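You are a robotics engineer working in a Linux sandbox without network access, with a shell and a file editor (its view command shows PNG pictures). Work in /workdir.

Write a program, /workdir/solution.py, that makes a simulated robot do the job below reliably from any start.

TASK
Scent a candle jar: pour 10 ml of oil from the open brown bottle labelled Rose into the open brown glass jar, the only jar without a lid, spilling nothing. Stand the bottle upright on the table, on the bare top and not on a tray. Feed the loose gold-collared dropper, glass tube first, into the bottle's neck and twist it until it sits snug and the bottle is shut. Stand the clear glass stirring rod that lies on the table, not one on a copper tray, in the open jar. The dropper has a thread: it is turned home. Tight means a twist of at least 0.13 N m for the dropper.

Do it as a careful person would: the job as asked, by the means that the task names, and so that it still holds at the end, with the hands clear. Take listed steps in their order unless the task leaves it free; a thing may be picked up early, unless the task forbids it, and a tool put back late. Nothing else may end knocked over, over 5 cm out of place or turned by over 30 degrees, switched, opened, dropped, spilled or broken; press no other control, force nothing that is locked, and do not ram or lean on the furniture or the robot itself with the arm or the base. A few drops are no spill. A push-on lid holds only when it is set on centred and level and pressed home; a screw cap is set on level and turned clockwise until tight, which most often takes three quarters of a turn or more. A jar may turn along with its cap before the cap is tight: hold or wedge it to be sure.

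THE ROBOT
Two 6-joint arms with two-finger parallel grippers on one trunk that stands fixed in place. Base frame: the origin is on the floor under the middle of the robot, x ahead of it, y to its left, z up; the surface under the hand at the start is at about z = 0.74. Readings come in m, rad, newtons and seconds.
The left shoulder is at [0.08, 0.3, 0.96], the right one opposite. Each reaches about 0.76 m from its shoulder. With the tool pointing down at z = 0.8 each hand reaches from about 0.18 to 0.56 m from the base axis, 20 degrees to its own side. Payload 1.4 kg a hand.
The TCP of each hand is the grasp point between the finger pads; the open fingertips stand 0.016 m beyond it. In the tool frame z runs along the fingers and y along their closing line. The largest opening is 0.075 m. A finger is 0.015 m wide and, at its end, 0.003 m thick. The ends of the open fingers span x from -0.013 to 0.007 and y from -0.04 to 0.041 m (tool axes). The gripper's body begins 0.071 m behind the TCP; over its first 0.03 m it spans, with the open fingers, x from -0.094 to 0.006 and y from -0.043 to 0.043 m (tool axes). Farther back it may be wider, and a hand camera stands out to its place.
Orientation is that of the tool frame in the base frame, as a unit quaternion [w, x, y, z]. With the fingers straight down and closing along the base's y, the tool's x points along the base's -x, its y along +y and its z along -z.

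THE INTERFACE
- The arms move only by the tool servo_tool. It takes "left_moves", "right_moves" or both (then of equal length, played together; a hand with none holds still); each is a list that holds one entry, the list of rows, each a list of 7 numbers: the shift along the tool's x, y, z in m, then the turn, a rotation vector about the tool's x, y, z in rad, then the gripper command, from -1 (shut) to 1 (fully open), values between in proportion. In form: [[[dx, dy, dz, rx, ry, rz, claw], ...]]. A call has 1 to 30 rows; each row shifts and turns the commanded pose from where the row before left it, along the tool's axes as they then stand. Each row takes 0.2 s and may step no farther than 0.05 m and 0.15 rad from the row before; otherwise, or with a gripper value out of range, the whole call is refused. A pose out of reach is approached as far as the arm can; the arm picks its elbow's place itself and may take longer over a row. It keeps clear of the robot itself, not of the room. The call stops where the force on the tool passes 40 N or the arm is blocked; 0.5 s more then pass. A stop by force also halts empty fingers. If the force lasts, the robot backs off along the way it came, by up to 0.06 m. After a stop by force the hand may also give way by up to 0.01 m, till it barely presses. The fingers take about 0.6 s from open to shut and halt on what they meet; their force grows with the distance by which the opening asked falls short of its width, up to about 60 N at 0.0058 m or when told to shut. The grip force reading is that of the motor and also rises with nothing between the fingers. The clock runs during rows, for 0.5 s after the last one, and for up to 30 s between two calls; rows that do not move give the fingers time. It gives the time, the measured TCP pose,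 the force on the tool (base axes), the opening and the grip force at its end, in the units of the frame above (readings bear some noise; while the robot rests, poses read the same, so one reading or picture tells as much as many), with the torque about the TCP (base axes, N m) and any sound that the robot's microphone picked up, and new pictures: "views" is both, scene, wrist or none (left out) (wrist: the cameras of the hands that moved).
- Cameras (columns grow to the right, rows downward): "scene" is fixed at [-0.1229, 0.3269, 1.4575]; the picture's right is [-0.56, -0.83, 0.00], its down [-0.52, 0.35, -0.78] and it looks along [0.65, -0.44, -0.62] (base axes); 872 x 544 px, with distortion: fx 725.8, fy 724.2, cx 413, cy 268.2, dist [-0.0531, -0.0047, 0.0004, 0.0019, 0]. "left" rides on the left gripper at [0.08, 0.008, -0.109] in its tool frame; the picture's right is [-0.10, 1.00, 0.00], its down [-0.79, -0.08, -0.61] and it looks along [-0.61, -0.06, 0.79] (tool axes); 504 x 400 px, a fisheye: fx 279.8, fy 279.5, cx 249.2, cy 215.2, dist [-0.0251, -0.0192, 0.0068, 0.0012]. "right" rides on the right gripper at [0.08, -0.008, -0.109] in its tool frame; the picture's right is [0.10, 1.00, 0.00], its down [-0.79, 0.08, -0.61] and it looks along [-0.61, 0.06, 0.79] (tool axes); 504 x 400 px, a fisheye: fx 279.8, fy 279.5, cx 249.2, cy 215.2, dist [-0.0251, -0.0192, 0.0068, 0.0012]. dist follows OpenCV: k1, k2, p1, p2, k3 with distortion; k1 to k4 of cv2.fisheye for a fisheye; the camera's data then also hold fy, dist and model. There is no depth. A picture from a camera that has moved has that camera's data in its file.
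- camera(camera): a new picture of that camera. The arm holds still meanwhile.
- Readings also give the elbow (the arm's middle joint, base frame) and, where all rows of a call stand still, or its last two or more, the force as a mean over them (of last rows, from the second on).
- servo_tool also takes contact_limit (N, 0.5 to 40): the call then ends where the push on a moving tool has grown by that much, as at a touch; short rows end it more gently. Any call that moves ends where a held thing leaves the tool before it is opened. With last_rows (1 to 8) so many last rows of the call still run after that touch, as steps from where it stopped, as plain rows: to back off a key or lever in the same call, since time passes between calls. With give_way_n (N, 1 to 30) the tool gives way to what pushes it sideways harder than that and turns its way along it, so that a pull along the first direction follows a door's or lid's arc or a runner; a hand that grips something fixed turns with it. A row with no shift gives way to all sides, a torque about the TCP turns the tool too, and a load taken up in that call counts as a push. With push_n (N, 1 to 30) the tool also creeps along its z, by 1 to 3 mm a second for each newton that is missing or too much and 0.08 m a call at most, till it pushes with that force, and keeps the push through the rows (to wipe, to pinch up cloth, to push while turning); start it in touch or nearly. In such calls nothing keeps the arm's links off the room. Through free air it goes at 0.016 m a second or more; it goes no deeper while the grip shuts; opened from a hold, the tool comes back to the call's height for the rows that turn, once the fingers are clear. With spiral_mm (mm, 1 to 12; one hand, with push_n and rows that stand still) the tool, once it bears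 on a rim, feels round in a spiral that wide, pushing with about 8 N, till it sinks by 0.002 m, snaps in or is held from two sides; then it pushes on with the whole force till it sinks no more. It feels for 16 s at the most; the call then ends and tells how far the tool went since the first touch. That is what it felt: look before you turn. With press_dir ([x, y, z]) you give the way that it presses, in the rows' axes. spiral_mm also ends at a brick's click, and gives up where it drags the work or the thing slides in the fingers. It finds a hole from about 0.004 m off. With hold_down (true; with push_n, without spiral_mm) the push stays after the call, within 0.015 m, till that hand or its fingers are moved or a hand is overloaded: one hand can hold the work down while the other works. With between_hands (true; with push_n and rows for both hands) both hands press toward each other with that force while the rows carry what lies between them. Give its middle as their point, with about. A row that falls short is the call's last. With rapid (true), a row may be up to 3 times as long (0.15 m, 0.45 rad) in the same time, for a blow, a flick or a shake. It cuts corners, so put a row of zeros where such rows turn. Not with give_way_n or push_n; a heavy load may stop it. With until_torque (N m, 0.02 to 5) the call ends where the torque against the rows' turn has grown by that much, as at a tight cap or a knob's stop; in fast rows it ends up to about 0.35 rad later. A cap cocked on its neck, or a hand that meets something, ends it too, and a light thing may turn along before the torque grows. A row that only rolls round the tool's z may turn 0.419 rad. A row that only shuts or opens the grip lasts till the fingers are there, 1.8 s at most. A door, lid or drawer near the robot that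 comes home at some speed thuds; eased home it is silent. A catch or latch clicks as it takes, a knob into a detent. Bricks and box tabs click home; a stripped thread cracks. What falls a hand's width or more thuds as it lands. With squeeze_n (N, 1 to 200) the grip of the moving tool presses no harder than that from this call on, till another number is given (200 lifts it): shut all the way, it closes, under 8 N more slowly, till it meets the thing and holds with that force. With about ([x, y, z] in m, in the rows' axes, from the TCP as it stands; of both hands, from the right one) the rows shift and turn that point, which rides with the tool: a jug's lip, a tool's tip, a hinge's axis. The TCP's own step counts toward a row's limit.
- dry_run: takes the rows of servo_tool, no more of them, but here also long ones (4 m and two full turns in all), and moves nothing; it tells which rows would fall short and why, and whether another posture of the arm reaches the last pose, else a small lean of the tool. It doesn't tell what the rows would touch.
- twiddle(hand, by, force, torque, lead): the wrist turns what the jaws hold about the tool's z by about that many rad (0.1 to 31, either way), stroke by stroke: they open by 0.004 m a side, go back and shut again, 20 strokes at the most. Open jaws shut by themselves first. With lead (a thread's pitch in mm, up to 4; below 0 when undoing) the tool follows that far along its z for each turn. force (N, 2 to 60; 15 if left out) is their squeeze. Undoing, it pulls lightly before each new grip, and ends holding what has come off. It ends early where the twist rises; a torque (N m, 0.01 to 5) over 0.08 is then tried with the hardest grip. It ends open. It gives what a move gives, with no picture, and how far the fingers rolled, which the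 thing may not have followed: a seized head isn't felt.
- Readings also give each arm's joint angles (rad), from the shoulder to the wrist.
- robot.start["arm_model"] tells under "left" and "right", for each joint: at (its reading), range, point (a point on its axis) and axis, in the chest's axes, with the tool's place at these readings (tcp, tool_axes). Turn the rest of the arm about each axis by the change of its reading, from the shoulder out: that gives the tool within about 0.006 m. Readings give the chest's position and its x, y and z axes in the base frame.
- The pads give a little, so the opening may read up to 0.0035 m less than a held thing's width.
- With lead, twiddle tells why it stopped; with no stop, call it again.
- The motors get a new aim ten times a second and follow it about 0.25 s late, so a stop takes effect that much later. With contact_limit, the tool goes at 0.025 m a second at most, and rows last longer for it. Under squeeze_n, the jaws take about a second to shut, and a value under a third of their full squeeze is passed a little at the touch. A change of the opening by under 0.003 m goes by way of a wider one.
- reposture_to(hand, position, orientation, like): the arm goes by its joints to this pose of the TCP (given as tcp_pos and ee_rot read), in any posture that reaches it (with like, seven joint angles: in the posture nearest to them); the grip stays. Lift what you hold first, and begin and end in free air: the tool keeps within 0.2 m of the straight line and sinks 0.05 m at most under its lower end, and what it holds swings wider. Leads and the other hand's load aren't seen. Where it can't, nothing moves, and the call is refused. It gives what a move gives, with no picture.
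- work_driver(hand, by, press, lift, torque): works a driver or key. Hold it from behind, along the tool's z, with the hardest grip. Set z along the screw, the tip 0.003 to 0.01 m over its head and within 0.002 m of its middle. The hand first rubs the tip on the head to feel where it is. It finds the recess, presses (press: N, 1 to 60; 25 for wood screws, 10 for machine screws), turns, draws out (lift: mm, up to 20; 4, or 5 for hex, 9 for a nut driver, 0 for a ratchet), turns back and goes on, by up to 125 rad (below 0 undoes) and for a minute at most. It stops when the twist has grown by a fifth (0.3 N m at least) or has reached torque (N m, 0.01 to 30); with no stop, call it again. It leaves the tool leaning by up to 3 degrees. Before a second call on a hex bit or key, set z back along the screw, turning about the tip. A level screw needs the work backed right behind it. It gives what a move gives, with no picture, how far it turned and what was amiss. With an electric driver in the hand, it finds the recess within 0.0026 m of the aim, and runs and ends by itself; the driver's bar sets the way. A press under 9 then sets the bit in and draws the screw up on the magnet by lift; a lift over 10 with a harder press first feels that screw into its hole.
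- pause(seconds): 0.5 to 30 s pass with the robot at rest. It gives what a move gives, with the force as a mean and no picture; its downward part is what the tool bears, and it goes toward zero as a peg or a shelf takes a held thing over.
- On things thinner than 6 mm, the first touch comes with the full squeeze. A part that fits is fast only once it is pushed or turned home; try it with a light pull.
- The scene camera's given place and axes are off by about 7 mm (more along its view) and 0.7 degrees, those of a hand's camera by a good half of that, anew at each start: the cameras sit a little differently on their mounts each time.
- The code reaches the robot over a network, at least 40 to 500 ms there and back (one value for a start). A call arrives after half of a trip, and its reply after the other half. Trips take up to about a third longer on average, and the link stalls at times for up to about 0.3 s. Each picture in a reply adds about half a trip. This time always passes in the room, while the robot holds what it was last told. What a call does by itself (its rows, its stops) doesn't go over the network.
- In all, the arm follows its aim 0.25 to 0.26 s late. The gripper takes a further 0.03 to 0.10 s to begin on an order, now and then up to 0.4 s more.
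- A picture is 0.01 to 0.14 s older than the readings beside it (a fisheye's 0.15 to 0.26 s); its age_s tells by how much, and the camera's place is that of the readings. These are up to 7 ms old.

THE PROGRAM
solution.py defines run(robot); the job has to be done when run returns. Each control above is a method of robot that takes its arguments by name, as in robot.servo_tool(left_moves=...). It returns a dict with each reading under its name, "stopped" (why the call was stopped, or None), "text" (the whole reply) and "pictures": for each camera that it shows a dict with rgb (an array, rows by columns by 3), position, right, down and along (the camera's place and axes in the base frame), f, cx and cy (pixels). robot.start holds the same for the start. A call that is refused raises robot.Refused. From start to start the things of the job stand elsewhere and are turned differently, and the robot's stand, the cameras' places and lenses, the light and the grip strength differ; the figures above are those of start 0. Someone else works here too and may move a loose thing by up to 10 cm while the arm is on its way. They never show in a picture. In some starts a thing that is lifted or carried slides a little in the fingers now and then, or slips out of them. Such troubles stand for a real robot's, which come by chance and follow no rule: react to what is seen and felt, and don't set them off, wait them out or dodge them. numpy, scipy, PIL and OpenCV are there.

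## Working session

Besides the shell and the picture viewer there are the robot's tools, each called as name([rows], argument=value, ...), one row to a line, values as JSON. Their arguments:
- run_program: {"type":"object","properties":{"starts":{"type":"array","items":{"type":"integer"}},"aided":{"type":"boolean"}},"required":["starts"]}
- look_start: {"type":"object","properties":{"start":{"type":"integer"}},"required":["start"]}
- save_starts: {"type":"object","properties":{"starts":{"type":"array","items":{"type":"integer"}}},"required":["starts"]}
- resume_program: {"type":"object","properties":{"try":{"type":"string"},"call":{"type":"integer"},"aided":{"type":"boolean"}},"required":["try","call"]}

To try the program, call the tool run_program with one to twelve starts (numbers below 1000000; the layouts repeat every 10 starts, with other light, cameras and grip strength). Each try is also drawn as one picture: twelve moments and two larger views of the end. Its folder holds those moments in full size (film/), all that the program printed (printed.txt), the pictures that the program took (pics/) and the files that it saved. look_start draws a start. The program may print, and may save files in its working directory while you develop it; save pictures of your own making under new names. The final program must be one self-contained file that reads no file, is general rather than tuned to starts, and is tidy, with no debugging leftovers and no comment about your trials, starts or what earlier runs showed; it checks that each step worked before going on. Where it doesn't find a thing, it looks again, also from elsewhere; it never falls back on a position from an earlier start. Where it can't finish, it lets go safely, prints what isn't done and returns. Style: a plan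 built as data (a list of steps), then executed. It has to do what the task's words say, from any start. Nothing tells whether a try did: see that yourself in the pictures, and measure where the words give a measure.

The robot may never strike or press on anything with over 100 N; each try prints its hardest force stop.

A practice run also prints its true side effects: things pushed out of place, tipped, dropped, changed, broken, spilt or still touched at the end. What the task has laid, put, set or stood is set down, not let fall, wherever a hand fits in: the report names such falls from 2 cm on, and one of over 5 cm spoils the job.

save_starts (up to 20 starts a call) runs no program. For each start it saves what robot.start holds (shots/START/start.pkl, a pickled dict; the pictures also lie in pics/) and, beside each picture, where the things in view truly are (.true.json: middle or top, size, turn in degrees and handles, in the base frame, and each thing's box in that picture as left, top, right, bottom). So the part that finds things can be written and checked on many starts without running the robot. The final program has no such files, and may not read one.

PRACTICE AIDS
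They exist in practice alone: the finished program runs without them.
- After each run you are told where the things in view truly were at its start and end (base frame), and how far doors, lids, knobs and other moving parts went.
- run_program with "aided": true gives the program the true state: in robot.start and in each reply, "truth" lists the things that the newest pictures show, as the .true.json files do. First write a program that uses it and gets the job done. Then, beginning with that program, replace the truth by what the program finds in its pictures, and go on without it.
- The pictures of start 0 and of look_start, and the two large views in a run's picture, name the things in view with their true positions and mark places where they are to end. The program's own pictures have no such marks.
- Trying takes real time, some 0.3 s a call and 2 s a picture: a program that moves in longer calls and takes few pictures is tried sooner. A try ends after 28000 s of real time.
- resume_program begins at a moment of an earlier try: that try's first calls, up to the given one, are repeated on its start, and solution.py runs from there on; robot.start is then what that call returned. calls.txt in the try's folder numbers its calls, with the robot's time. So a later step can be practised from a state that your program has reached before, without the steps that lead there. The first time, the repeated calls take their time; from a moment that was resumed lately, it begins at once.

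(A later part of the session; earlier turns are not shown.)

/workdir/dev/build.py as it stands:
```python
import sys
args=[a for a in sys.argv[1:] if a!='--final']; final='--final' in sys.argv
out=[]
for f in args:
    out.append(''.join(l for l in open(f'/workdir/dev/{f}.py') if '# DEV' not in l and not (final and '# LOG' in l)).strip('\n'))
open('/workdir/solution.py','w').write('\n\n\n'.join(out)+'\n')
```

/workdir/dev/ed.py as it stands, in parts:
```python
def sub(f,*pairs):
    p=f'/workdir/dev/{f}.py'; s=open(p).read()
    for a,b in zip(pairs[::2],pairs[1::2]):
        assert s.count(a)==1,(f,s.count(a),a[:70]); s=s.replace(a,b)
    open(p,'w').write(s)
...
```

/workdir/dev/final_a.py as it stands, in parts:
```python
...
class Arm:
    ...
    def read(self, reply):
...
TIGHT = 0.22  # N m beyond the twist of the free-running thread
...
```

View /tmp/m0.png

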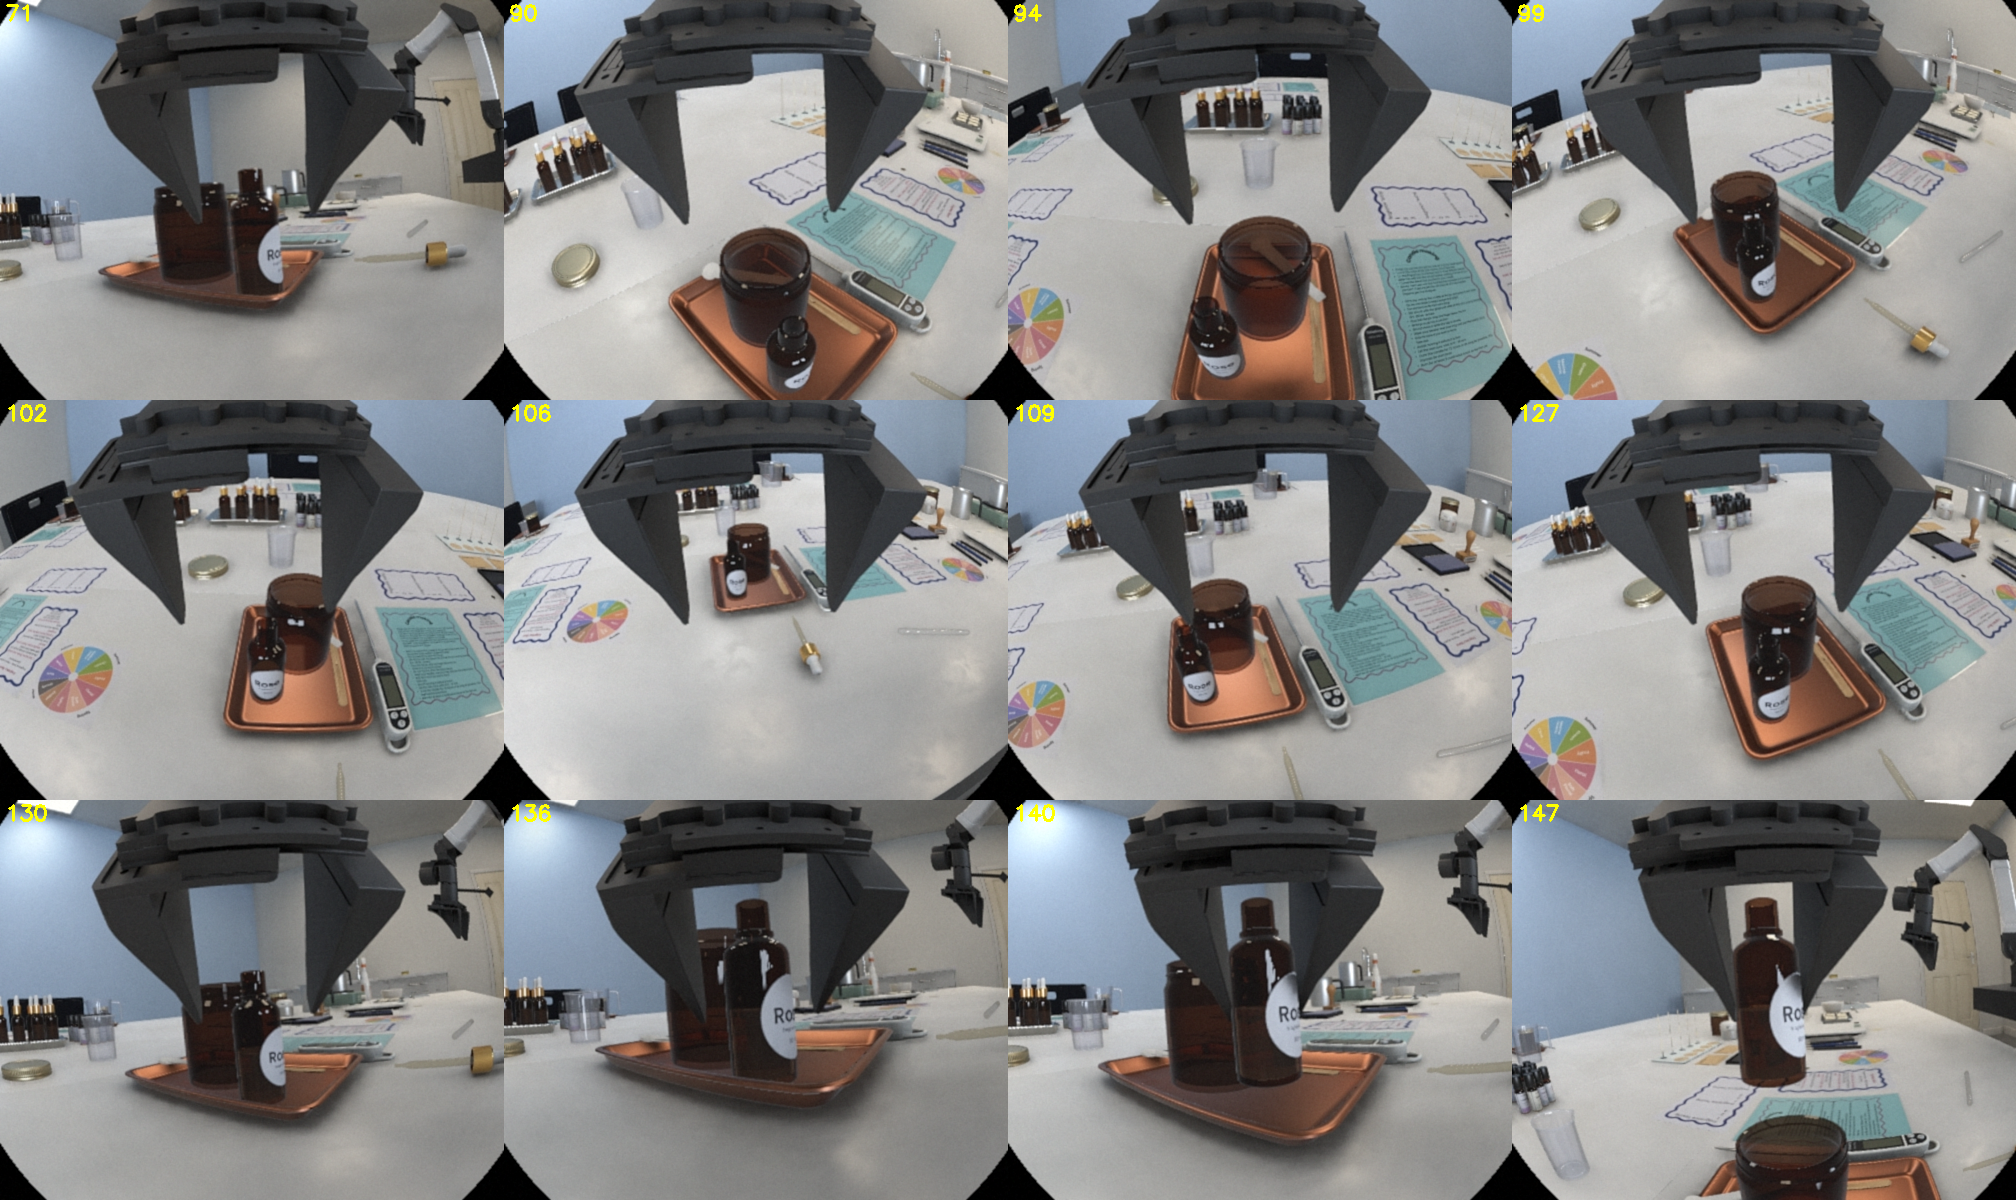

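```bash
cd /workdir; wc -l solution.py; diff solution.py dev/final_a.py && echo same; grep -n "def \|^class " solution.py | sed -n 1,220p
```

```text
1794 solution.py
same
21:def unit(v):
26:def turn(vec):
30:def turn_vec(rot):
34:def cross(a, b):
39:def frame(rot=None, pos=None):
48:def inverse(pose):
52:def apply(pose, points):
56:def shifted(pose, by):
60:def heading(yaw):
64:def bearing(way):
68:def tool_rot(yaw, dip):
75:class View:
78:    def __init__(self, picture):
87:    def distort(self, xy):
95:    def bend(self, angle):
100:    def pixels(self, local):
108:    def project(self, points, pose=None):
111:    def local_rays(self, pixels):
124:    def rays(self, pixels):
127:    def on_level(self, pixels, z):
132:class Chain:
144:    def __init__(self, model, chest):
155:    def reported(self, joints):
165:    def load(self, joints):
172:    def actual(self, joints, play=0.0):
181:    def solve(self, goal, seed, forward=None):
198:    def margin(self, joints):
202:class TopView:
210:    def __init__(self, view):
222:    def rays(self, cells):
227:    def track(first, second, cells, half, reach):
246:    def match(self, other):
265:class Survey:
272:    def __init__(self, chains, mounts):
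276:    def mount(self, side):
280:    def place(self, view):
296:    def view(self, picture, side=None, joints=None, play=0.0):
306:    def add(self, *views):
322:    def tie(self, pair):
332:    def tied(self, side):
336:    def state(self):
339:    def restore(self, state):
347:    def footprints(self, view, rays):
356:    def refine(self, newest_scale=0.3):
397:class Trouble(Exception):
401:def blend(start, end, share):
406:def apart(first, second):
411:def line(start, end, step=0.015, swing=0.08):
417:def turned(pose, point, vec):
422:def eased(path):
430:def hand_balls(opening):
441:class Arm:
442:    def __init__(self, side, start):
450:    def read(self, reply):
451:        def get(name):
462:    def pose(self):
465:    def aimed_pose(self):
468:    def reach(self, pose):
476:    def follow(self, poses, joints=None):
485:    def balls(self, joints, opening=None, laden=True):
492:    def claw(self):
495:    def row(self, joints):
501:def gap(first, second):
506:def room(balls, posts, floor=TABLE):
515:class Rig:
518:    def __init__(self, robot):
524:    def other(self, arm):
527:    def send(self, control, **arguments):
537:    def call(self, control, **arguments):
552:    def set_aim(self, arm, joints):
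559:    def undo_drift(self, arm):
564:    def end_push(self, arm, way):
569:    def unload(self, arm):
574:    def view(self, picture, camera):
578:    def look(self, camera):
584:    def play(self, paths, **options):
597:    def glide(self, arm, *goals, step=0.015, swing=0.08):
605:    def settle(self, arm, goal, within=0.001, tries=4):
615:    def creep(self, arm, goal, within=0.001):
620:    def grip(self, arm, opening, **options):
625:    def clearance(self, arm, joints, opening=None, laden=True, ignore=(), floor=TABLE):
631:    def route(self, arm, goal):
633:        def raised(joints, height):
652:    def travel(self, arm, goal):
669:def sample(image, pixels):
677:def cover(view, bodies, grow=0):
686:def hand_bodies(opening):
697:def ramp(value, low, high):
701:def develop(view, opening=None):
716:def gold(view):
721:class Solid:
724:    def __init__(self, profile):
728:    def rings(self, pose, count=24):
732:    def mask(self, view, pose, grow=0):
737:    def outline(self, view, pose, spacing=0.0015):
762:    def balls(self, pose):
776:def darkness(view):
781:def grid(middle, reach, pitch):
786:def find_standing(solid, views, middle, reach, taken):
813:def dark_edge(view):
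817:def fit(parts, views, pose, spread, reaches=(8, 5, 3, 3)):
824:    def placed(change):
827:    def misses(change):
857:def along(point, axis):
863:def blueness(view):
868:def tube_edge(view):
875:def pooled(views, layer, points):
881:def find_dropper(solid, views, middle, reach, taken):
904:def find_rod(solid, views, middle, reach, taken):
940:def rod_edge(view):
953:def bare_room(views, points, known):
955:    def marked(view):
968:def label_bearing(views, pose):
979:def collar_height(view, bottle):
988:def oil_level(view, bottle, low, high):
1002:def rod_hold(view, backdrop, tool):
1015:def rod_in_jar(view, jar):
1040:def fingertip(grey, near):
1052:def posture(arm, place):
1059:def facing(arm, point):
1063:def across(foot):
1068:def side_grasp(point, yaw, dip, short=0.0):
1072:def lying_grasp(name, pose, sense, lean):
1079:def steadying_grasp(foot):
1084:def twisting_grasps(foot, height=0.085):
1089:def upright(hold, point, yaw):
1094:def tilt_that_keeps(ml):
1103:def choose(options, merit, what):
1117:class Worker:
1120:    def __init__(self, robot):
1125:    def see(self, arm):
1129:    def survey(self):
1153:    def holder(self, name):
1156:    def note(self, name, pose):
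1164:    def room_at(self, point, but=()):
1170:    def locate(self, name, views, middle, reach):
1183:    def visit(self, arm, poses):
1193:    def peer(self, arm, point, swerve, distance=0.25):
1200:    def watch(self, arm, point):
1207:    def find(self, name, arm):
1227:    def confirm(self, name, *views):
1236:    def regard(self, arm, *views):
1252:    def sight(self, arm, name):
1262:    def ease(self, arm, poses, opening=None, ignore=()):
1271:    def ease_down(self, arm, grasp, name, spare=SPARE):
1274:    def park(self, arm):
1281:    def rise(self, arm):
1290:    def withdraw(self, arm):
1301:    def clasp(self, arm, name, squeeze=200):
1308:    def carry(self, arm, name, hold):
1312:    def let_go(self, arm):
1320:    def pick(self, arm, name, grasp_on, back, spare=SPARE):
1334:    def lower(self, arm, goal, back):
1342:    def lay_down(self, arm, merit=lambda place: 1.0):
1357:    def take_lying(self, name, holds):
1359:        def merit(hold, pose=None, spare=SPARE / 2):
1365:        def take(holds):
1380:class Job(Worker):
1383:    def __init__(self, robot):
1387:    def bottle_parts(self):
1390:    def take_bottle(self):
1397:        def grasp(yaw, pose=bottle):
1400:        def back(yaw):
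1403:        def merit(yaw):
1411:    def check_hold(self):
1419:    def tipped(self, yaw, swerve, tilt):
1430:    def stream_room(self, way):
1436:    def pouring_way(self):
1438:        def merit(way):
1452:    def gauge(self, way):
1465:    def tip(self, way, tilt):
1469:        def swing(*angles):
1484:    def pour(self):
1504:    def workable(self, spot):
1509:    def stand_bottle(self):
1516:        def cost(spot):
1520:        def merit(place):
1535:    def over_neck(self, height):
1540:    def tube_tip(self):
1545:    def feed(self):
1573:    def steady_bottle(self):
1582:    def collar_on_bottle(self, *views):
1590:    def grasp_collar(self, height, stage, squeeze=200):
1605:    def seat(self):
1626:    def twist(self):
1639:    def leave_bottle(self):
1648:    def rod_path(self, hold, yaw, swerve):
1654:    def rod_way(self, arm, hold):
1660:    def way_in(self, arm):
1669:    def take_rod(self):
1681:    def rod_stands(self):
1685:    def backdrop(self, arm):
1695:    def sight_rod(self, arm, backdrop):
1701:    def stand_rod(self):
1723:    def clear_hands(self):
1727:    def back_off(self):
1739:    def look_again(self, names):
1747:    def give_up(self):
1772:def carry_out(job, step):
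1787:def run(robot):
```

```bash
cd /workdir; sed -n 1,20p solution.py; sed -n 1045,1116p solution.py
```

```text
"""Scents a candle jar: pours the oil, shuts the bottle with its dropper and stands the stirring rod in the jar.

The arms and cameras are first calibrated on the print that lies on the table. Things are then found and measured
by their outlines, in the hand too. PLAN, at the end of the file, lists the steps.
"""
from collections import namedtuple
from contextlib import suppress
from itertools import product

import cv2
import numpy as np
from scipy.optimize import least_squares
from scipy.spatial.transform import Rotation

UP = np.array([0.0, 0.0, 1.0])
DEG = np.pi / 180
TABLE = 0.74
SIDES = ("left", "right")


    patch = cv2.resize(patch, None, fx=zoom, fy=zoom, interpolation=cv2.INTER_CUBIC)
    dark = (patch < (np.percentile(patch, 3) + np.median(patch)) / 2).astype(np.uint8)
    _, labels, stats, _ = cv2.connectedComponentsWithStats(dark)
    rows, columns = np.nonzero(labels == 1 + stats[1:, cv2.CC_STAT_AREA].argmax())
    return (np.array([columns[rows < rows.min() + 3 * zoom].mean(), rows.min()]) + 0.5) / zoom - 0.5 + [x, y]


def posture(arm, place):
    """The joint angles for a place (x, y, z, yaw, dip) of the left hand, mirrored for the right."""
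    x, y, z, yaw, dip = place
    pose = frame(tool_rot(arm.sign * yaw * DEG, dip * DEG), [x, arm.sign * y, z])
    return arm.chain.solve(pose, arm.chain.rest, arm.chain.reported)


def facing(arm, point):
    return bearing(point - arm.chain.points[0])


def across(foot):
    """The way that the right hand's fingers point when both hands work on the bottle, clear of the trunk."""
    return np.interp(foot[0], [0.3, 0.36], [90, 70]) * DEG


def side_grasp(point, yaw, dip, short=0.0):
    return frame(tool_rot(yaw, dip), point - short * heading(yaw))


def lying_grasp(name, pose, sense, lean):
    """The grasp from above on the dropper's collar or the rod's end, with the fingertips at the table."""
    point = apply(pose, sense * {"dropper": 0.001, "rod": 0.042}[name] * UP)
    rot = tool_rot(bearing(sense * pose[:3, 2]), np.pi / 2 + lean)
    return frame(rot, point - rot[:, 2] * (TABLE + 0.017 - point[2]) / np.cos(lean))


def steadying_grasp(foot):
    """A low grasp on the bottle with the camera uppermost, which leaves its neck free for the other hand."""
    return frame(tool_rot(across(foot), 132 * DEG), foot + 0.046 * UP)


def twisting_grasps(foot, height=0.085):
    """Grasps on the collar along one clockwise stroke."""
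    return [side_grasp(foot + (height + 0.002) * UP, across(foot) + off * DEG, 20 * DEG, 0.006) for off in np.linspace(35, -37, 16)]


def upright(hold, point, yaw):
    """The tool's pose that has the held thing upright at the point while the fingers point along `yaw`."""
    return frame(turn((yaw - bearing(inverse(hold)[:3, 2])) * UP), point) @ inverse(hold)


def tilt_that_keeps(ml):
    """The tilt at which the bottle stops running with this much left; the oil clings 0.004 m deep over its lip."""
    cells = (np.indices((28, 28, 88)).reshape(3, -1).T + [-13.5, -13.5, 2]) / 1000
    cells = cells[np.hypot(cells[:, 0], cells[:, 1]) < np.interp(cells[:, 2], *BOTTLE.profile.T) - BOTTLE.radius + BORE]
    tilts = np.arange(40, 120, 0.5) * DEG
    kept = [np.sum((cells - [0.002, 0, BOTTLE.height]) @ [-np.sin(tilt), 0, np.cos(tilt)] < 0) / 1000 for tilt in tilts]
    return float(np.interp(-ml, -np.array(kept), tilts))


def choose(options, merit, what):
    """The first option that is good enough, or else the best one."""
    best, chosen = 0.0, None
    for option in options:
        value = merit(option)
        if value > best + 0.02:
            best, chosen = value, option
        if best > 0.7:
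            break
    if chosen is None:
        raise Trouble(f"there is no way to {what}")
    return chosen
```

```bash
cd /workdir; sed -n 1378,1794p solution.py
```

```text
class Job(Worker):
    """The steps of scenting the candle jar. Each can be begun again after it has failed."""

    def __init__(self, robot):
        super().__init__(robot)
        self.levels, self.fed, self.regrasps = [], False, 0

    def bottle_parts(self):
        return ["bottle", "dropper"] if self.fed else ["bottle"]

    def take_bottle(self):
        arm = self.left
        if arm.holds:
            return
        bottle = self.find("bottle", arm)
        label, best = label_bearing(self.views["bottle"], bottle), facing(arm, bottle[:3, 3]) - 35 * DEG

        def grasp(yaw, pose=bottle):
            return side_grasp(pose[:3, 3] + BOTTLE_GRIP * UP, yaw, BOTTLE_DIP, 0.006)

        def back(yaw):
            return 0.025 * UP - 0.05 * heading(yaw)

        def merit(yaw):
            return self.ease(arm, [shifted(grasp(yaw), back(yaw)), grasp(yaw)], 0.057, self.bottle_parts())

        yaws = sorted(np.arange(-130, 70, 10) * DEG, key=lambda yaw: abs(yaw - best) + 5 * max(0, -np.cos(yaw - label) - 0.4))
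        yaw = choose(yaws, merit, "grasp the bottle")
        self.pick(arm, "bottle", lambda pose: grasp(yaw, pose), back(yaw))
        self.regard(arm)

    def check_hold(self):
        """A bottle that has slid far in the fingers is put down, to be grasped anew."""
        tool = inverse(self.left.hold)
        if self.regrasps < 3 and (tool[2, 3] > BOTTLE_GRIP + 0.011 or abs(np.arcsin(-tool[2, 2]) - BOTTLE_DIP) > 7 * DEG):
            self.regrasps += 1
            self.stand_bottle()
            raise Trouble("the bottle has slid in the fingers")

    def tipped(self, yaw, swerve, tilt):
        """The left tool's pose that tips the bottle with its lip over the jar, as low as is safe."""
        hold, way, raised = self.left.hold, heading(yaw + swerve), max(np.cos(tilt), 0)
        lip = self.poses["jar"][:3, 3] + (JAR.height + 0.018) * UP - 0.004 * way
        pose = turned(upright(hold, lip - BOTTLE.height * UP - 0.007 * way, yaw), lip, cross(UP, way) * tilt)
        pose = shifted(pose, 0.085 * raised ** 1.5 * UP)
        balls = np.vstack([hand_balls(2 * BOTTLE.radius), BOTTLE.balls(hold)])
        while room(np.c_[apply(pose, balls[:, :3]), balls[:, 3]], self.rig.posts["jar"]) < 0.013 + 0.02 * raised:
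            pose = shifted(pose, 0.001 * UP)
        return pose

    def stream_room(self, way):
        """How far from the hand the oil falls."""
        pose, balls = self.tipped(*way, 92 * DEG), hand_balls(self.left.width)
        x, y, z = apply(pose @ self.left.hold, BOTTLE.height * UP)
        return room(np.c_[apply(pose, balls[:, :3]), balls[:, 3]], [(x, y, 0, z - 0.007)])

    def pouring_way(self):
        """The hand's yaw and the way from it that the bottle tips. A bottle that sits too badly is put down."""
        def merit(way):
            poses = (self.tipped(*way, tilt * DEG) for tilt in range(0, 106, 15))
            clear = (self.stream_room(way) - 0.0075) / 0.008
            return min(clear, self.ease(self.left, list(poses), ignore=["jar"])) if clear > 0 else 0

        best = facing(self.left, self.poses["jar"][:3, 3])
        swerves, offs = (-40, -50, -30, -60, -67), (-40, -50, -30, -60, -20, -10, 0)
        ways = [(best + off * DEG, swerve * DEG) for swerve, off in product(swerves, offs)]
        try:
            return choose(ways, merit, "tip the bottle over the jar")
        except Trouble:
            self.stand_bottle()
            raise

    def gauge(self, way):
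        """How many ml the upright bottle in the hand held at first, and holds now."""
        self.rig.settle(self.left, self.tipped(*way, 0), 0.002)
        view = self.see(self.left)
        bottle = self.regard(self.left, view)
        self.check_hold()
        level = oil_level(view, bottle, 0.007, self.levels[-1] + 0.002 if self.levels else 0.06)
        if level is None:
            raise Trouble("the oil's level cannot be made out")
        self.levels.append(level)
        self.confirm("jar", view)
        return np.pi * BORE ** 2 * (np.array([self.levels[0], level]) - 0.0015) * 1e6

    def tip(self, way, tilt):
        """Tips the bottle this far and rights it at once, since a trickle would run down its outside."""
        arm, dry = self.left, tilt - 16 * DEG

        def swing(*angles):
            lead = inverse(arm.pose()) @ arm.aimed_pose()
            self.rig.glide(arm, *[self.tipped(*way, angle) @ lead for angle in angles], step=0.02, swing=0.12)

        try:
            swing(*np.linspace(0, dry, 16))
            view = self.see(arm)
            view.free &= ~BOTTLE.mask(view, self.regard(arm, view), 2)
            if self.stream_room(way) < 0.007 or fit(KINDS["jar"].parts, [view], self.poses["jar"], NEARBY)[1] < 0.4:
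                raise Trouble("the oil would not fall clear into the jar")
            swing(*np.linspace(dry, tilt, 7)[1:], *np.linspace(tilt, dry, 7))
        finally:
            if arm.holds:
                swing(*np.linspace(np.arccos((arm.pose() @ arm.hold)[2, 2]), 0, 16))

    def pour(self):
        """Pours in parts, and measures after each what the bottle has lost."""
        arm, cling, share = self.left, 1.5 * DEG, 0.55
        if "jar" not in self.poses:
            self.find("jar", self.right)
        way = self.pouring_way()
        self.rise(arm)
        self.rig.travel(arm, self.tipped(*way, 0))
        full, left = self.gauge(way)
        for _ in range(12):
            missing = DOSE - (full - left)
            if missing < 0.45:
                return
            part = max(share * missing, 0.5)
            expected = left - part
            self.tip(way, tilt_that_keeps(left) + cling + part * TILT_PER_ML)
            full, left = self.gauge(way)
            cling, share = cling + 0.8 * (left - expected) * TILT_PER_ML, 0.8
        raise Trouble("the oil does not run")

    def workable(self, spot):
        """How well both hands can get at a bottle that stands on the spot."""
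        return min(self.ease(self.left, [steadying_grasp(spot)], 0.057, self.bottle_parts()),
                   self.ease(self.right, twisting_grasps(spot)[::5], 0.035, self.bottle_parts()))

    def stand_bottle(self):
        """Stands the bottle on a bare spot of the table where both hands can work on it, unless it is on one."""
        arm, foot = self.left, self.poses["bottle"][:3, 3]
        if not arm.holds and self.room_at(foot, ["bottle", "dropper"]) > 0.02 and self.workable(foot) > 0.1:
            return
        self.take_bottle()

        def cost(spot):
            gaps = [min(np.hypot(spot[0] - x, spot[1] - y) for x, y, _, _ in posts) for posts in self.rig.posts.values()]
            return np.linalg.norm((spot - BOTTLE_SPOT) * [1, 0.5, 0]) + 3 * np.maximum(0.115 - np.array(gaps), 0).sum()

        def merit(place):
            tool = upright(arm.hold, *place)
            poses = [shifted(tool, 0.11 * UP), tool, tool @ frame(None, -0.05 * UP)]
            return min(self.ease(arm, poses, 0.057), self.workable(place[0]))

        spots = sorted((spot for spot in grid(BOTTLE_SPOT, (0.08, 0.2), 0.02) if self.room_at(spot) > 0.045), key=cost)
        places = [(spot, facing(arm, spot) - off * DEG) for spot in spots for off in (15, 50)]
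        spot, yaw = choose(places, merit, "stand the bottle on bare table")
        self.rise(arm)
        self.rig.travel(arm, upright(arm.hold, spot + 0.11 * UP, yaw))
        self.rig.glide(arm, upright(arm.hold, spot + 0.03 * UP, yaw))
        self.regard(arm)
        self.lower(arm, upright(arm.hold, spot, yaw), 0.025 * UP - 0.045 * heading(yaw))
        self.confirm("bottle", self.see(arm))

    def over_neck(self, height):
        """The right tool's pose that has the dropper on the bottle's axis, with its collar at this height."""
        foot = self.poses["bottle"][:3, 3]
        return upright(self.right.hold, foot + height * UP, across(foot))

    def tube_tip(self):
        """How far the tip of the dropper's tube is from the bottle's axis, and how high above its foot."""
        off = apply(self.sight(self.right, "bottle"), TUBE.profile[0, 0] * UP) - self.poses["bottle"][:3, 3]
        return np.hypot(*off[:2]), off[2]

    def feed(self):
        rig, arm = self.rig, self.right
        if self.fed:
            return
        if self.holder("dropper") and not (arm.holds and arm.hold[0, 2] < 0 and arm.hold[2, 2] < -0.15):
            self.lay_down(self.holder("dropper"))
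        if not arm.holds:
            self.take_lying("dropper", [(arm, 1, 20 * DEG)])
        self.park(self.left)
        self.rise(arm)
        rig.travel(arm, self.over_neck(0.195))
        self.watch(arm, self.poses["bottle"][:3, 3] + 0.125 * UP)
        for _ in range(7):
            aside, height = self.tube_tip()
            if aside < 0.0017 and height < BOTTLE.height + 0.009:
                break
            rig.creep(arm, self.over_neck(0.176 if aside > 0.005 else 0.169))
            rig.creep(arm, self.over_neck(0.169))
        else:
            raise Trouble("the tube does not come over the bottle's neck")
        rig.creep(arm, self.over_neck(0.154), 0.004)
        aside, height = self.tube_tip()
        if aside > 0.007 or height > BOTTLE.height - 0.002:
            raise Trouble("the tube does not go into the bottle")
        for height in (0.136, 0.118, 0.105):
            rig.creep(arm, self.over_neck(height), 0.002)
        self.fed = True

    def steady_bottle(self):
        rig, arm = self.rig, self.left
        if arm.opening > 0:
            grasp, arm.opening = steadying_grasp(self.poses["bottle"][:3, 3]), 0.057
            rig.travel(arm, shifted(grasp, 0.03 * UP - 0.06 * heading(bearing(grasp[:3, 2]))))
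            rig.glide(arm, grasp, step=0.008)
            rig.settle(arm, grasp)
            self.clasp(arm, "bottle")

    def collar_on_bottle(self, *views):
        """How high on the bottle the views show the collar; None where they show none."""
        heights = []
        for view in views:
            bottle = fit(KINDS["bottle"].parts, [view], self.poses["bottle"], NEARBY)[0]
            heights.append(collar_height(view, bottle))
        return None if None in heights else float(np.mean(heights))

    def grasp_collar(self, height, stage, squeeze=200):
        """Brings the right hand's fingers round the collar, at this stage of a stroke, and shuts them."""
        rig, arm = self.rig, self.right
        neck = apply(self.left.pose() @ self.left.hold, height * UP)
        self.note("bottle", frame(None, np.r_[neck[:2], self.poses["bottle"][2, 3]]))
        self.note("dropper", shifted(self.poses["bottle"], height * UP))
        stroke, arm.opening = twisting_grasps(self.poses["bottle"][:3, 3], height), 0.035
        if apart(arm.pose(), stroke[0])[0] > 0.03:
            rig.travel(arm, stroke[7] @ frame(None, -0.05 * UP))
        nearest = np.argmin([apart(arm.pose(), grasp)[1] for grasp in stroke])
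        rig.glide(arm, *stroke[nearest:stage:-1], stroke[stage], step=0.008, swing=0.12)
        rig.settle(arm, stroke[stage], 0.0015)
        self.clasp(arm, "dropper", squeeze)
        return stroke

    def seat(self):
        """Feels the collar down over the neck, lets go and looks whether it sits."""
        rig, arm = self.rig, self.right
        for spiral in (3, 4, 4, 5, 5, 4, None):
            if not arm.holds:
                rig.travel(arm, twisting_grasps(self.poses["bottle"][:3, 3])[7] @ frame(None, -0.05 * UP))
                height = self.collar_on_bottle(self.see(arm))
                if height is not None and height < SEATED:
                    return
                if height is not None and spiral:
                    self.grasp_collar(height, 7)
                    self.carry(arm, "dropper", arm.hold)
            if not (arm.holds and spiral):
                raise Trouble("the collar does not go over the bottle's neck")
            rig.creep(arm, self.over_neck(0.1))
            rig.play({arm: [arm.aim]}, push_n=5, spiral_mm=spiral, press_dir=(-arm.aimed_pose()[2, :3]).tolist())
            if (arm.pose() @ arm.hold - self.poses["bottle"])[2, 3] < SEATED + 0.003:
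                self.withdraw(arm)
            else:
                rig.creep(arm, self.over_neck(0.104))

    def twist(self):
        """Turns the collar, stroke by stroke, till both wrists feel that it is tight."""
        rig, arm, twists = self.rig, self.right, []
        for _ in range(10):
            stroke = self.grasp_collar(0.085, 0, 40)
            for k in range(1, len(stroke), 3):
                rig.glide(arm, *[shifted(grasp, -0.001 * UP) for grasp in stroke[k:k + 3]])
                twists.append((arm.torque[2] - self.left.torque[2]) / 2)
                if np.mean(twists[-2:]) > TIGHT + np.clip(np.median(twists[:8]), 0, 0.1):
                    return
            rig.grip(arm, 0.035)
        raise Trouble("the dropper does not get tight")

    def leave_bottle(self):
        self.withdraw(self.right)
        self.withdraw(self.left)
        view = self.see(self.right)
        self.confirm("bottle", view)
        height = self.collar_on_bottle(view)
        if height is None or height > SEATED:
            raise Trouble("the dropper does not sit on the bottle")

    def rod_path(self, hold, yaw, swerve):
        """The tool's poses that bring the rod down into the jar and lean it on the rim."""
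        floor = self.poses["jar"][:3, 3] + JAR_FLOOR * UP
        poses = [upright(hold, floor + (ROD.height + lift) * UP, yaw) for lift in (0.105, 0.068, 0.008, 0)]
        return poses[:-1] + [turned(poses[-1], floor, cross(UP, heading(yaw + swerve)) * 17 * DEG)]

    def rod_way(self, arm, hold):
        best = facing(arm, self.poses["jar"][:3, 3])
        ways = [(best + off * DEG, swerve * DEG) for off, swerve in product((0, 20, -20), (0, 50, -50, 90, -90))]
        return choose(ways, lambda way: self.ease(arm, self.rod_path(hold, *way), 0.033, ["jar"]) - 0.15,
                      "reach the jar with the rod")

    def way_in(self, arm):
        """The path of the held rod into the jar. A rod that sits too badly in the fingers is laid down."""
        try:
            return self.rod_path(arm.hold, *self.rod_way(arm, arm.hold))
        except Trouble:
            self.park(self.rig.other(arm))
            self.lay_down(arm)
            raise

    def take_rod(self):
        if self.holder("rod"):
            return
        lying, lean, arms = along(KINDS["rod"].rest * UP, [1, 0, 0]), 12 * DEG, []
        for arm in (self.right, self.left):
            with suppress(Trouble):
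                self.rod_way(arm, inverse(lying_grasp("rod", lying, 1, lean)) @ lying)
                arms.append(arm)
        if not arms:
            raise Trouble("neither hand reaches the jar")
        self.take_lying("rod", list(product(arms, (1, -1), [lean])))

    def rod_stands(self):
        jar = self.find("jar", self.left)
        return any(rod_in_jar(view, jar) for view in self.views["jar"])

    def backdrop(self, arm):
        """The other hand's view of the room behind the held rod, which is too faint to be told from it otherwise."""
        here = arm.aimed_pose()
        self.watch(arm, self.poses["jar"][:3, 3] + 0.16 * UP)
        self.rig.travel(arm, here @ frame(None, -0.1 * UP))
        view = self.see(self.rig.other(arm))
        self.confirm("jar", view, self.see(arm))
        self.rig.travel(arm, here)
        return view

    def sight_rod(self, arm, backdrop):
        hold = rod_hold(self.see(self.rig.other(arm)), backdrop, arm.pose())
        if hold is None:
            raise Trouble("the rod cannot be made out in the hand")
        return hold

    def stand_rod(self):
        rig, jar = self.rig, self.poses["jar"][:3, 3]
        at_jar = "rod" in self.poses and np.linalg.norm((self.poses["rod"][:3, 3] - jar)[:2]) < 0.06
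        if at_jar and not self.holder("rod") and self.rod_stands():
            return
        self.take_rod()
        arm = self.holder("rod")
        if arm.hold[0, 2] > 0:
            self.carry(arm, "rod", arm.hold @ frame(turn([np.pi, 0, 0])))
        self.park(rig.other(arm))
        self.rise(arm)
        rig.travel(arm, self.way_in(arm)[0])
        backdrop = self.backdrop(arm)
        self.carry(arm, "rod", self.sight_rod(arm, backdrop))
        for stage, pose in enumerate(self.way_in(arm)):
            rig.creep(arm, pose, 0.002)
            if stage == 1 and self.sight_rod(arm, backdrop)[:3, 2] @ arm.hold[:3, 2] < np.cos(7 * DEG):
                raise Trouble("the rod has swung in the fingers")
        self.withdraw(arm)
        if not self.rod_stands():
            raise Trouble("the rod does not stand in the jar")

    def clear_hands(self):
        for arm in self.arms:
            self.park(arm)

    def back_off(self):
        """Takes both hands out of whatever they were at, keeping only what they carry."""
        with suppress(Trouble):
            self.rig.call("pause", seconds=1)
        for arm in (self.right, self.left):
            if (not arm.holds or self.fed and arm.holds == "dropper") and arm.pose()[2, 3] < TABLE + 0.14:
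                self.withdraw(arm)
        for arm in sorted(self.arms, key=lambda arm: bool(arm.holds)):
            if arm.holds:
                self.rise(arm)
            self.park(arm)

    def look_again(self, names):
        for name in names:
            if not self.holder(name):
                self.find(name, self.left)
                if name == "bottle":
                    self.fed = not self.holder("dropper") and self.collar_on_bottle(*self.views[name]) is not None
        self.clear_hands()

    def give_up(self):
        with suppress(Trouble):
            self.back_off()
        for arm in self.arms:
            with suppress(Trouble):
                if arm.holds == "bottle":
                    self.stand_bottle()
                elif arm.holds:
                    self.lay_down(arm)
                self.park(arm)


Step = namedtuple("Step", "goal actions look_again_for")
PLAN = [
    Step("survey the table", [Job.survey], []),
    Step("pour 10 ml of oil into the jar", [Job.take_bottle, Job.check_hold, Job.pour], ["jar"]),
    Step("stand the bottle on the bare table", [Job.stand_bottle], ["bottle"]),
    Step("feed the dropper into the bottle and twist it tight",
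         [Job.stand_bottle, Job.feed, Job.steady_bottle, Job.seat, Job.twist, Job.leave_bottle], ["bottle"]),
    Step("stand the rod in the jar", [Job.stand_rod], ["jar"]),
    Step("clear the hands", [Job.clear_hands], []),
]
ATTEMPTS = 8


def carry_out(job, step):
    """Does a step, and begins it anew with a fresh look where it fails; tells whether it got done."""
    for attempt in range(ATTEMPTS):
        try:
            if attempt:
                job.back_off()
                job.look_again(step.look_again_for)
            for action in step.actions:
                action(job)
            return True
        except (Trouble, LookupError, ValueError) as trouble:
            print(f"While trying to {step.goal}: {trouble}.")
    return False


def run(robot):
    job = Job(robot)
    for number, step in enumerate(PLAN):
        if not carry_out(job, step):
            job.give_up()
            print("Not done: " + "; ".join(step.goal for step in PLAN[number:]) + ".")
            return
    print("The job is done.")
```

```bash
cd /workdir/dev && cat ed.py && OMP_NUM_THREADS=1 python3 - <<'EOF'
from ed import sub
sub('job', '''            if missing < 0.45:
                return
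''', '''            if missing < 0.45:
                print(f"The bottle has lost {full - left:.1f} ml.")
                return
''')
sub('job', '''                if np.mean(twists[-2:]) > TIGHT + np.clip(np.median(twists[:8]), 0, 0.1):
                    return
''', '''                felt = np.mean(twists[-2:]) - np.clip(np.median(twists[:8]), 0, 0.1)
                if felt > TIGHT:
                    print(f"The dropper bears a twist of {felt:.2f} N m.")
                    return
''')
EOF
OMP_NUM_THREADS=1 python3 build.py --final base survey motion vision job && python3 unused.py; diff ../solution.py final_a.py; cp ../solution.py final_b.py; python3 -c "import ast;ast.parse(open('/workdir/solution.py').read());print('parses')"
```

```text
def sub(f,*pairs):
    p=f'/workdir/dev/{f}.py'; s=open(p).read()
    for a,b in zip(pairs[::2],pairs[1::2]):
        assert s.count(a)==1,(f,s.count(a),a[:70]); s=s.replace(a,b)
    open(p,'w').write(s)
def block(f,start,end,new):
    p=f'/workdir/dev/{f}.py'; s=open(p).read(); assert s.count(start)==1,(f,start); i=s.index(start); j=s.index(end,i+1)
    open(p,'w').write(s[:i]+new+s[j:])
unused ['_', 'run']
undefined ['refusal', 'trouble']
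find_dropper {'taken', 'solid'}
find_rod {'solid'}
comments ["TRUNK = (-9.83, 0.0, 10.0, 0.865)  # the straight front of the robot's stand as a very wide post: x, y, radius, top", 'DOSE = 10.0  # ml', 'TIGHT = 0.22  # N m beyond the twist of the free-running thread', "SEATED = 0.09  # the collar's middle is lower than this on the bottle once it is over the neck", 'SPARE = 0.026  # how much wider than a thing the fingers open for it']
longest [129, 129, 129, 129, 129, 130, 130, 130, 130, 131, 132, 132]
['                print(f"The bottle has lost {full - left:.1f} ml.")', '            print(f"While trying to {step.goal}: {trouble}.")', '            print("Not done: " + "; ".join(step.goal for step in PLAN[number:]) + ".")', '    print("The job is done.")']
1496d1495
<                 print(f"The bottle has lost {full - left:.1f} ml.")
parsesTraceback (most recent call last):
  File "<stdin>", line 8, in <module>
  File "/workdir/dev/ed.py", line 4, in sub
    assert s.count(a)==1,(f,s.count(a),a[:70]); s=s.replace(a,b)
           ^^^^^^^^^^^^^
AssertionError: ('job', 0, '                if np.mean(twists[-2:]) > TIGHT + np.clip(np.median(tw')
```

```bash
cd /workdir/dev && grep -n -B6 -A6 "TIGHT +" job.py
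```

```text
624-        rig, arm, twists = self.rig, self.right, []
625-        for _ in range(10):
626-            stroke = self.grasp_collar(0.085, 0, 40)
627-            for k in range(1, len(stroke), 3):
628-                rig.glide(arm, *[shifted(grasp, -0.001 * UP) for grasp in stroke[k:k + 3]])
629-                twists.append((arm.torque[2] - self.left.torque[2]) / 2)
630:                if np.mean(twists[-2:]) > TIGHT + np.clip(np.median(twists[:8]), 0, 0.1):
631-                    log("twists", np.array(twists), 14.4 * len(twists))  # LOG
632-                    return
633-            rig.grip(arm, 0.035)
634-        log("twists", np.array(twists))  # LOG
635-        raise Trouble("the dropper does not get tight")
636-
```

```bash
cd /workdir/dev && OMP_NUM_THREADS=1 python3 - <<'EOF'
from ed import sub
sub('job', '''                if np.mean(twists[-2:]) > TIGHT + np.clip(np.median(twists[:8]), 0, 0.1):
''', '''                felt = np.mean(twists[-2:]) - np.clip(np.median(twists[:8]), 0, 0.1)
                if felt > TIGHT:
                    print(f"The dropper bears a twist of {felt:.2f} N m.")
''')
EOF
OMP_NUM_THREADS=1 python3 build.py --final base survey motion vision job && python3 unused.py; diff ../solution.py final_a.py; cp ../solution.py final_b.py; python3 -c "import ast;ast.parse(open('/workdir/solution.py').read());print('parses')"
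```

```text
unused ['_', 'run']
undefined ['refusal', 'trouble']
find_dropper {'taken', 'solid'}
find_rod {'solid'}
comments ["TRUNK = (-9.83, 0.0, 10.0, 0.865)  # the straight front of the robot's stand as a very wide post: x, y, radius, top", 'DOSE = 10.0  # ml', 'TIGHT = 0.22  # N m beyond the twist of the free-running thread', "SEATED = 0.09  # the collar's middle is lower than this on the bottle once it is over the neck", 'SPARE = 0.026  # how much wider than a thing the fingers open for it']
longest [129, 129, 129, 129, 129, 130, 130, 130, 130, 131, 132, 132]
['                print(f"The bottle has lost {full - left:.1f} ml.")', '                    print(f"The dropper bears a twist of {felt:.2f} N m.")', '            print(f"While trying to {step.goal}: {trouble}.")', '            print("Not done: " + "; ".join(step.goal for step in PLAN[number:]) + ".")', '    print("The job is done.")']
1496d1495
<                 print(f"The bottle has lost {full - left:.1f} ml.")
1635,1637c1634
<                 felt = np.mean(twists[-2:]) - np.clip(np.median(twists[:8]), 0, 0.1)
<                 if felt > TIGHT:
<                     print(f"The dropper bears a twist of {felt:.2f} N m.")
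---
>                 if np.mean(twists[-2:]) > TIGHT + np.clip(np.median(twists[:8]), 0, 0.1):
parses
```

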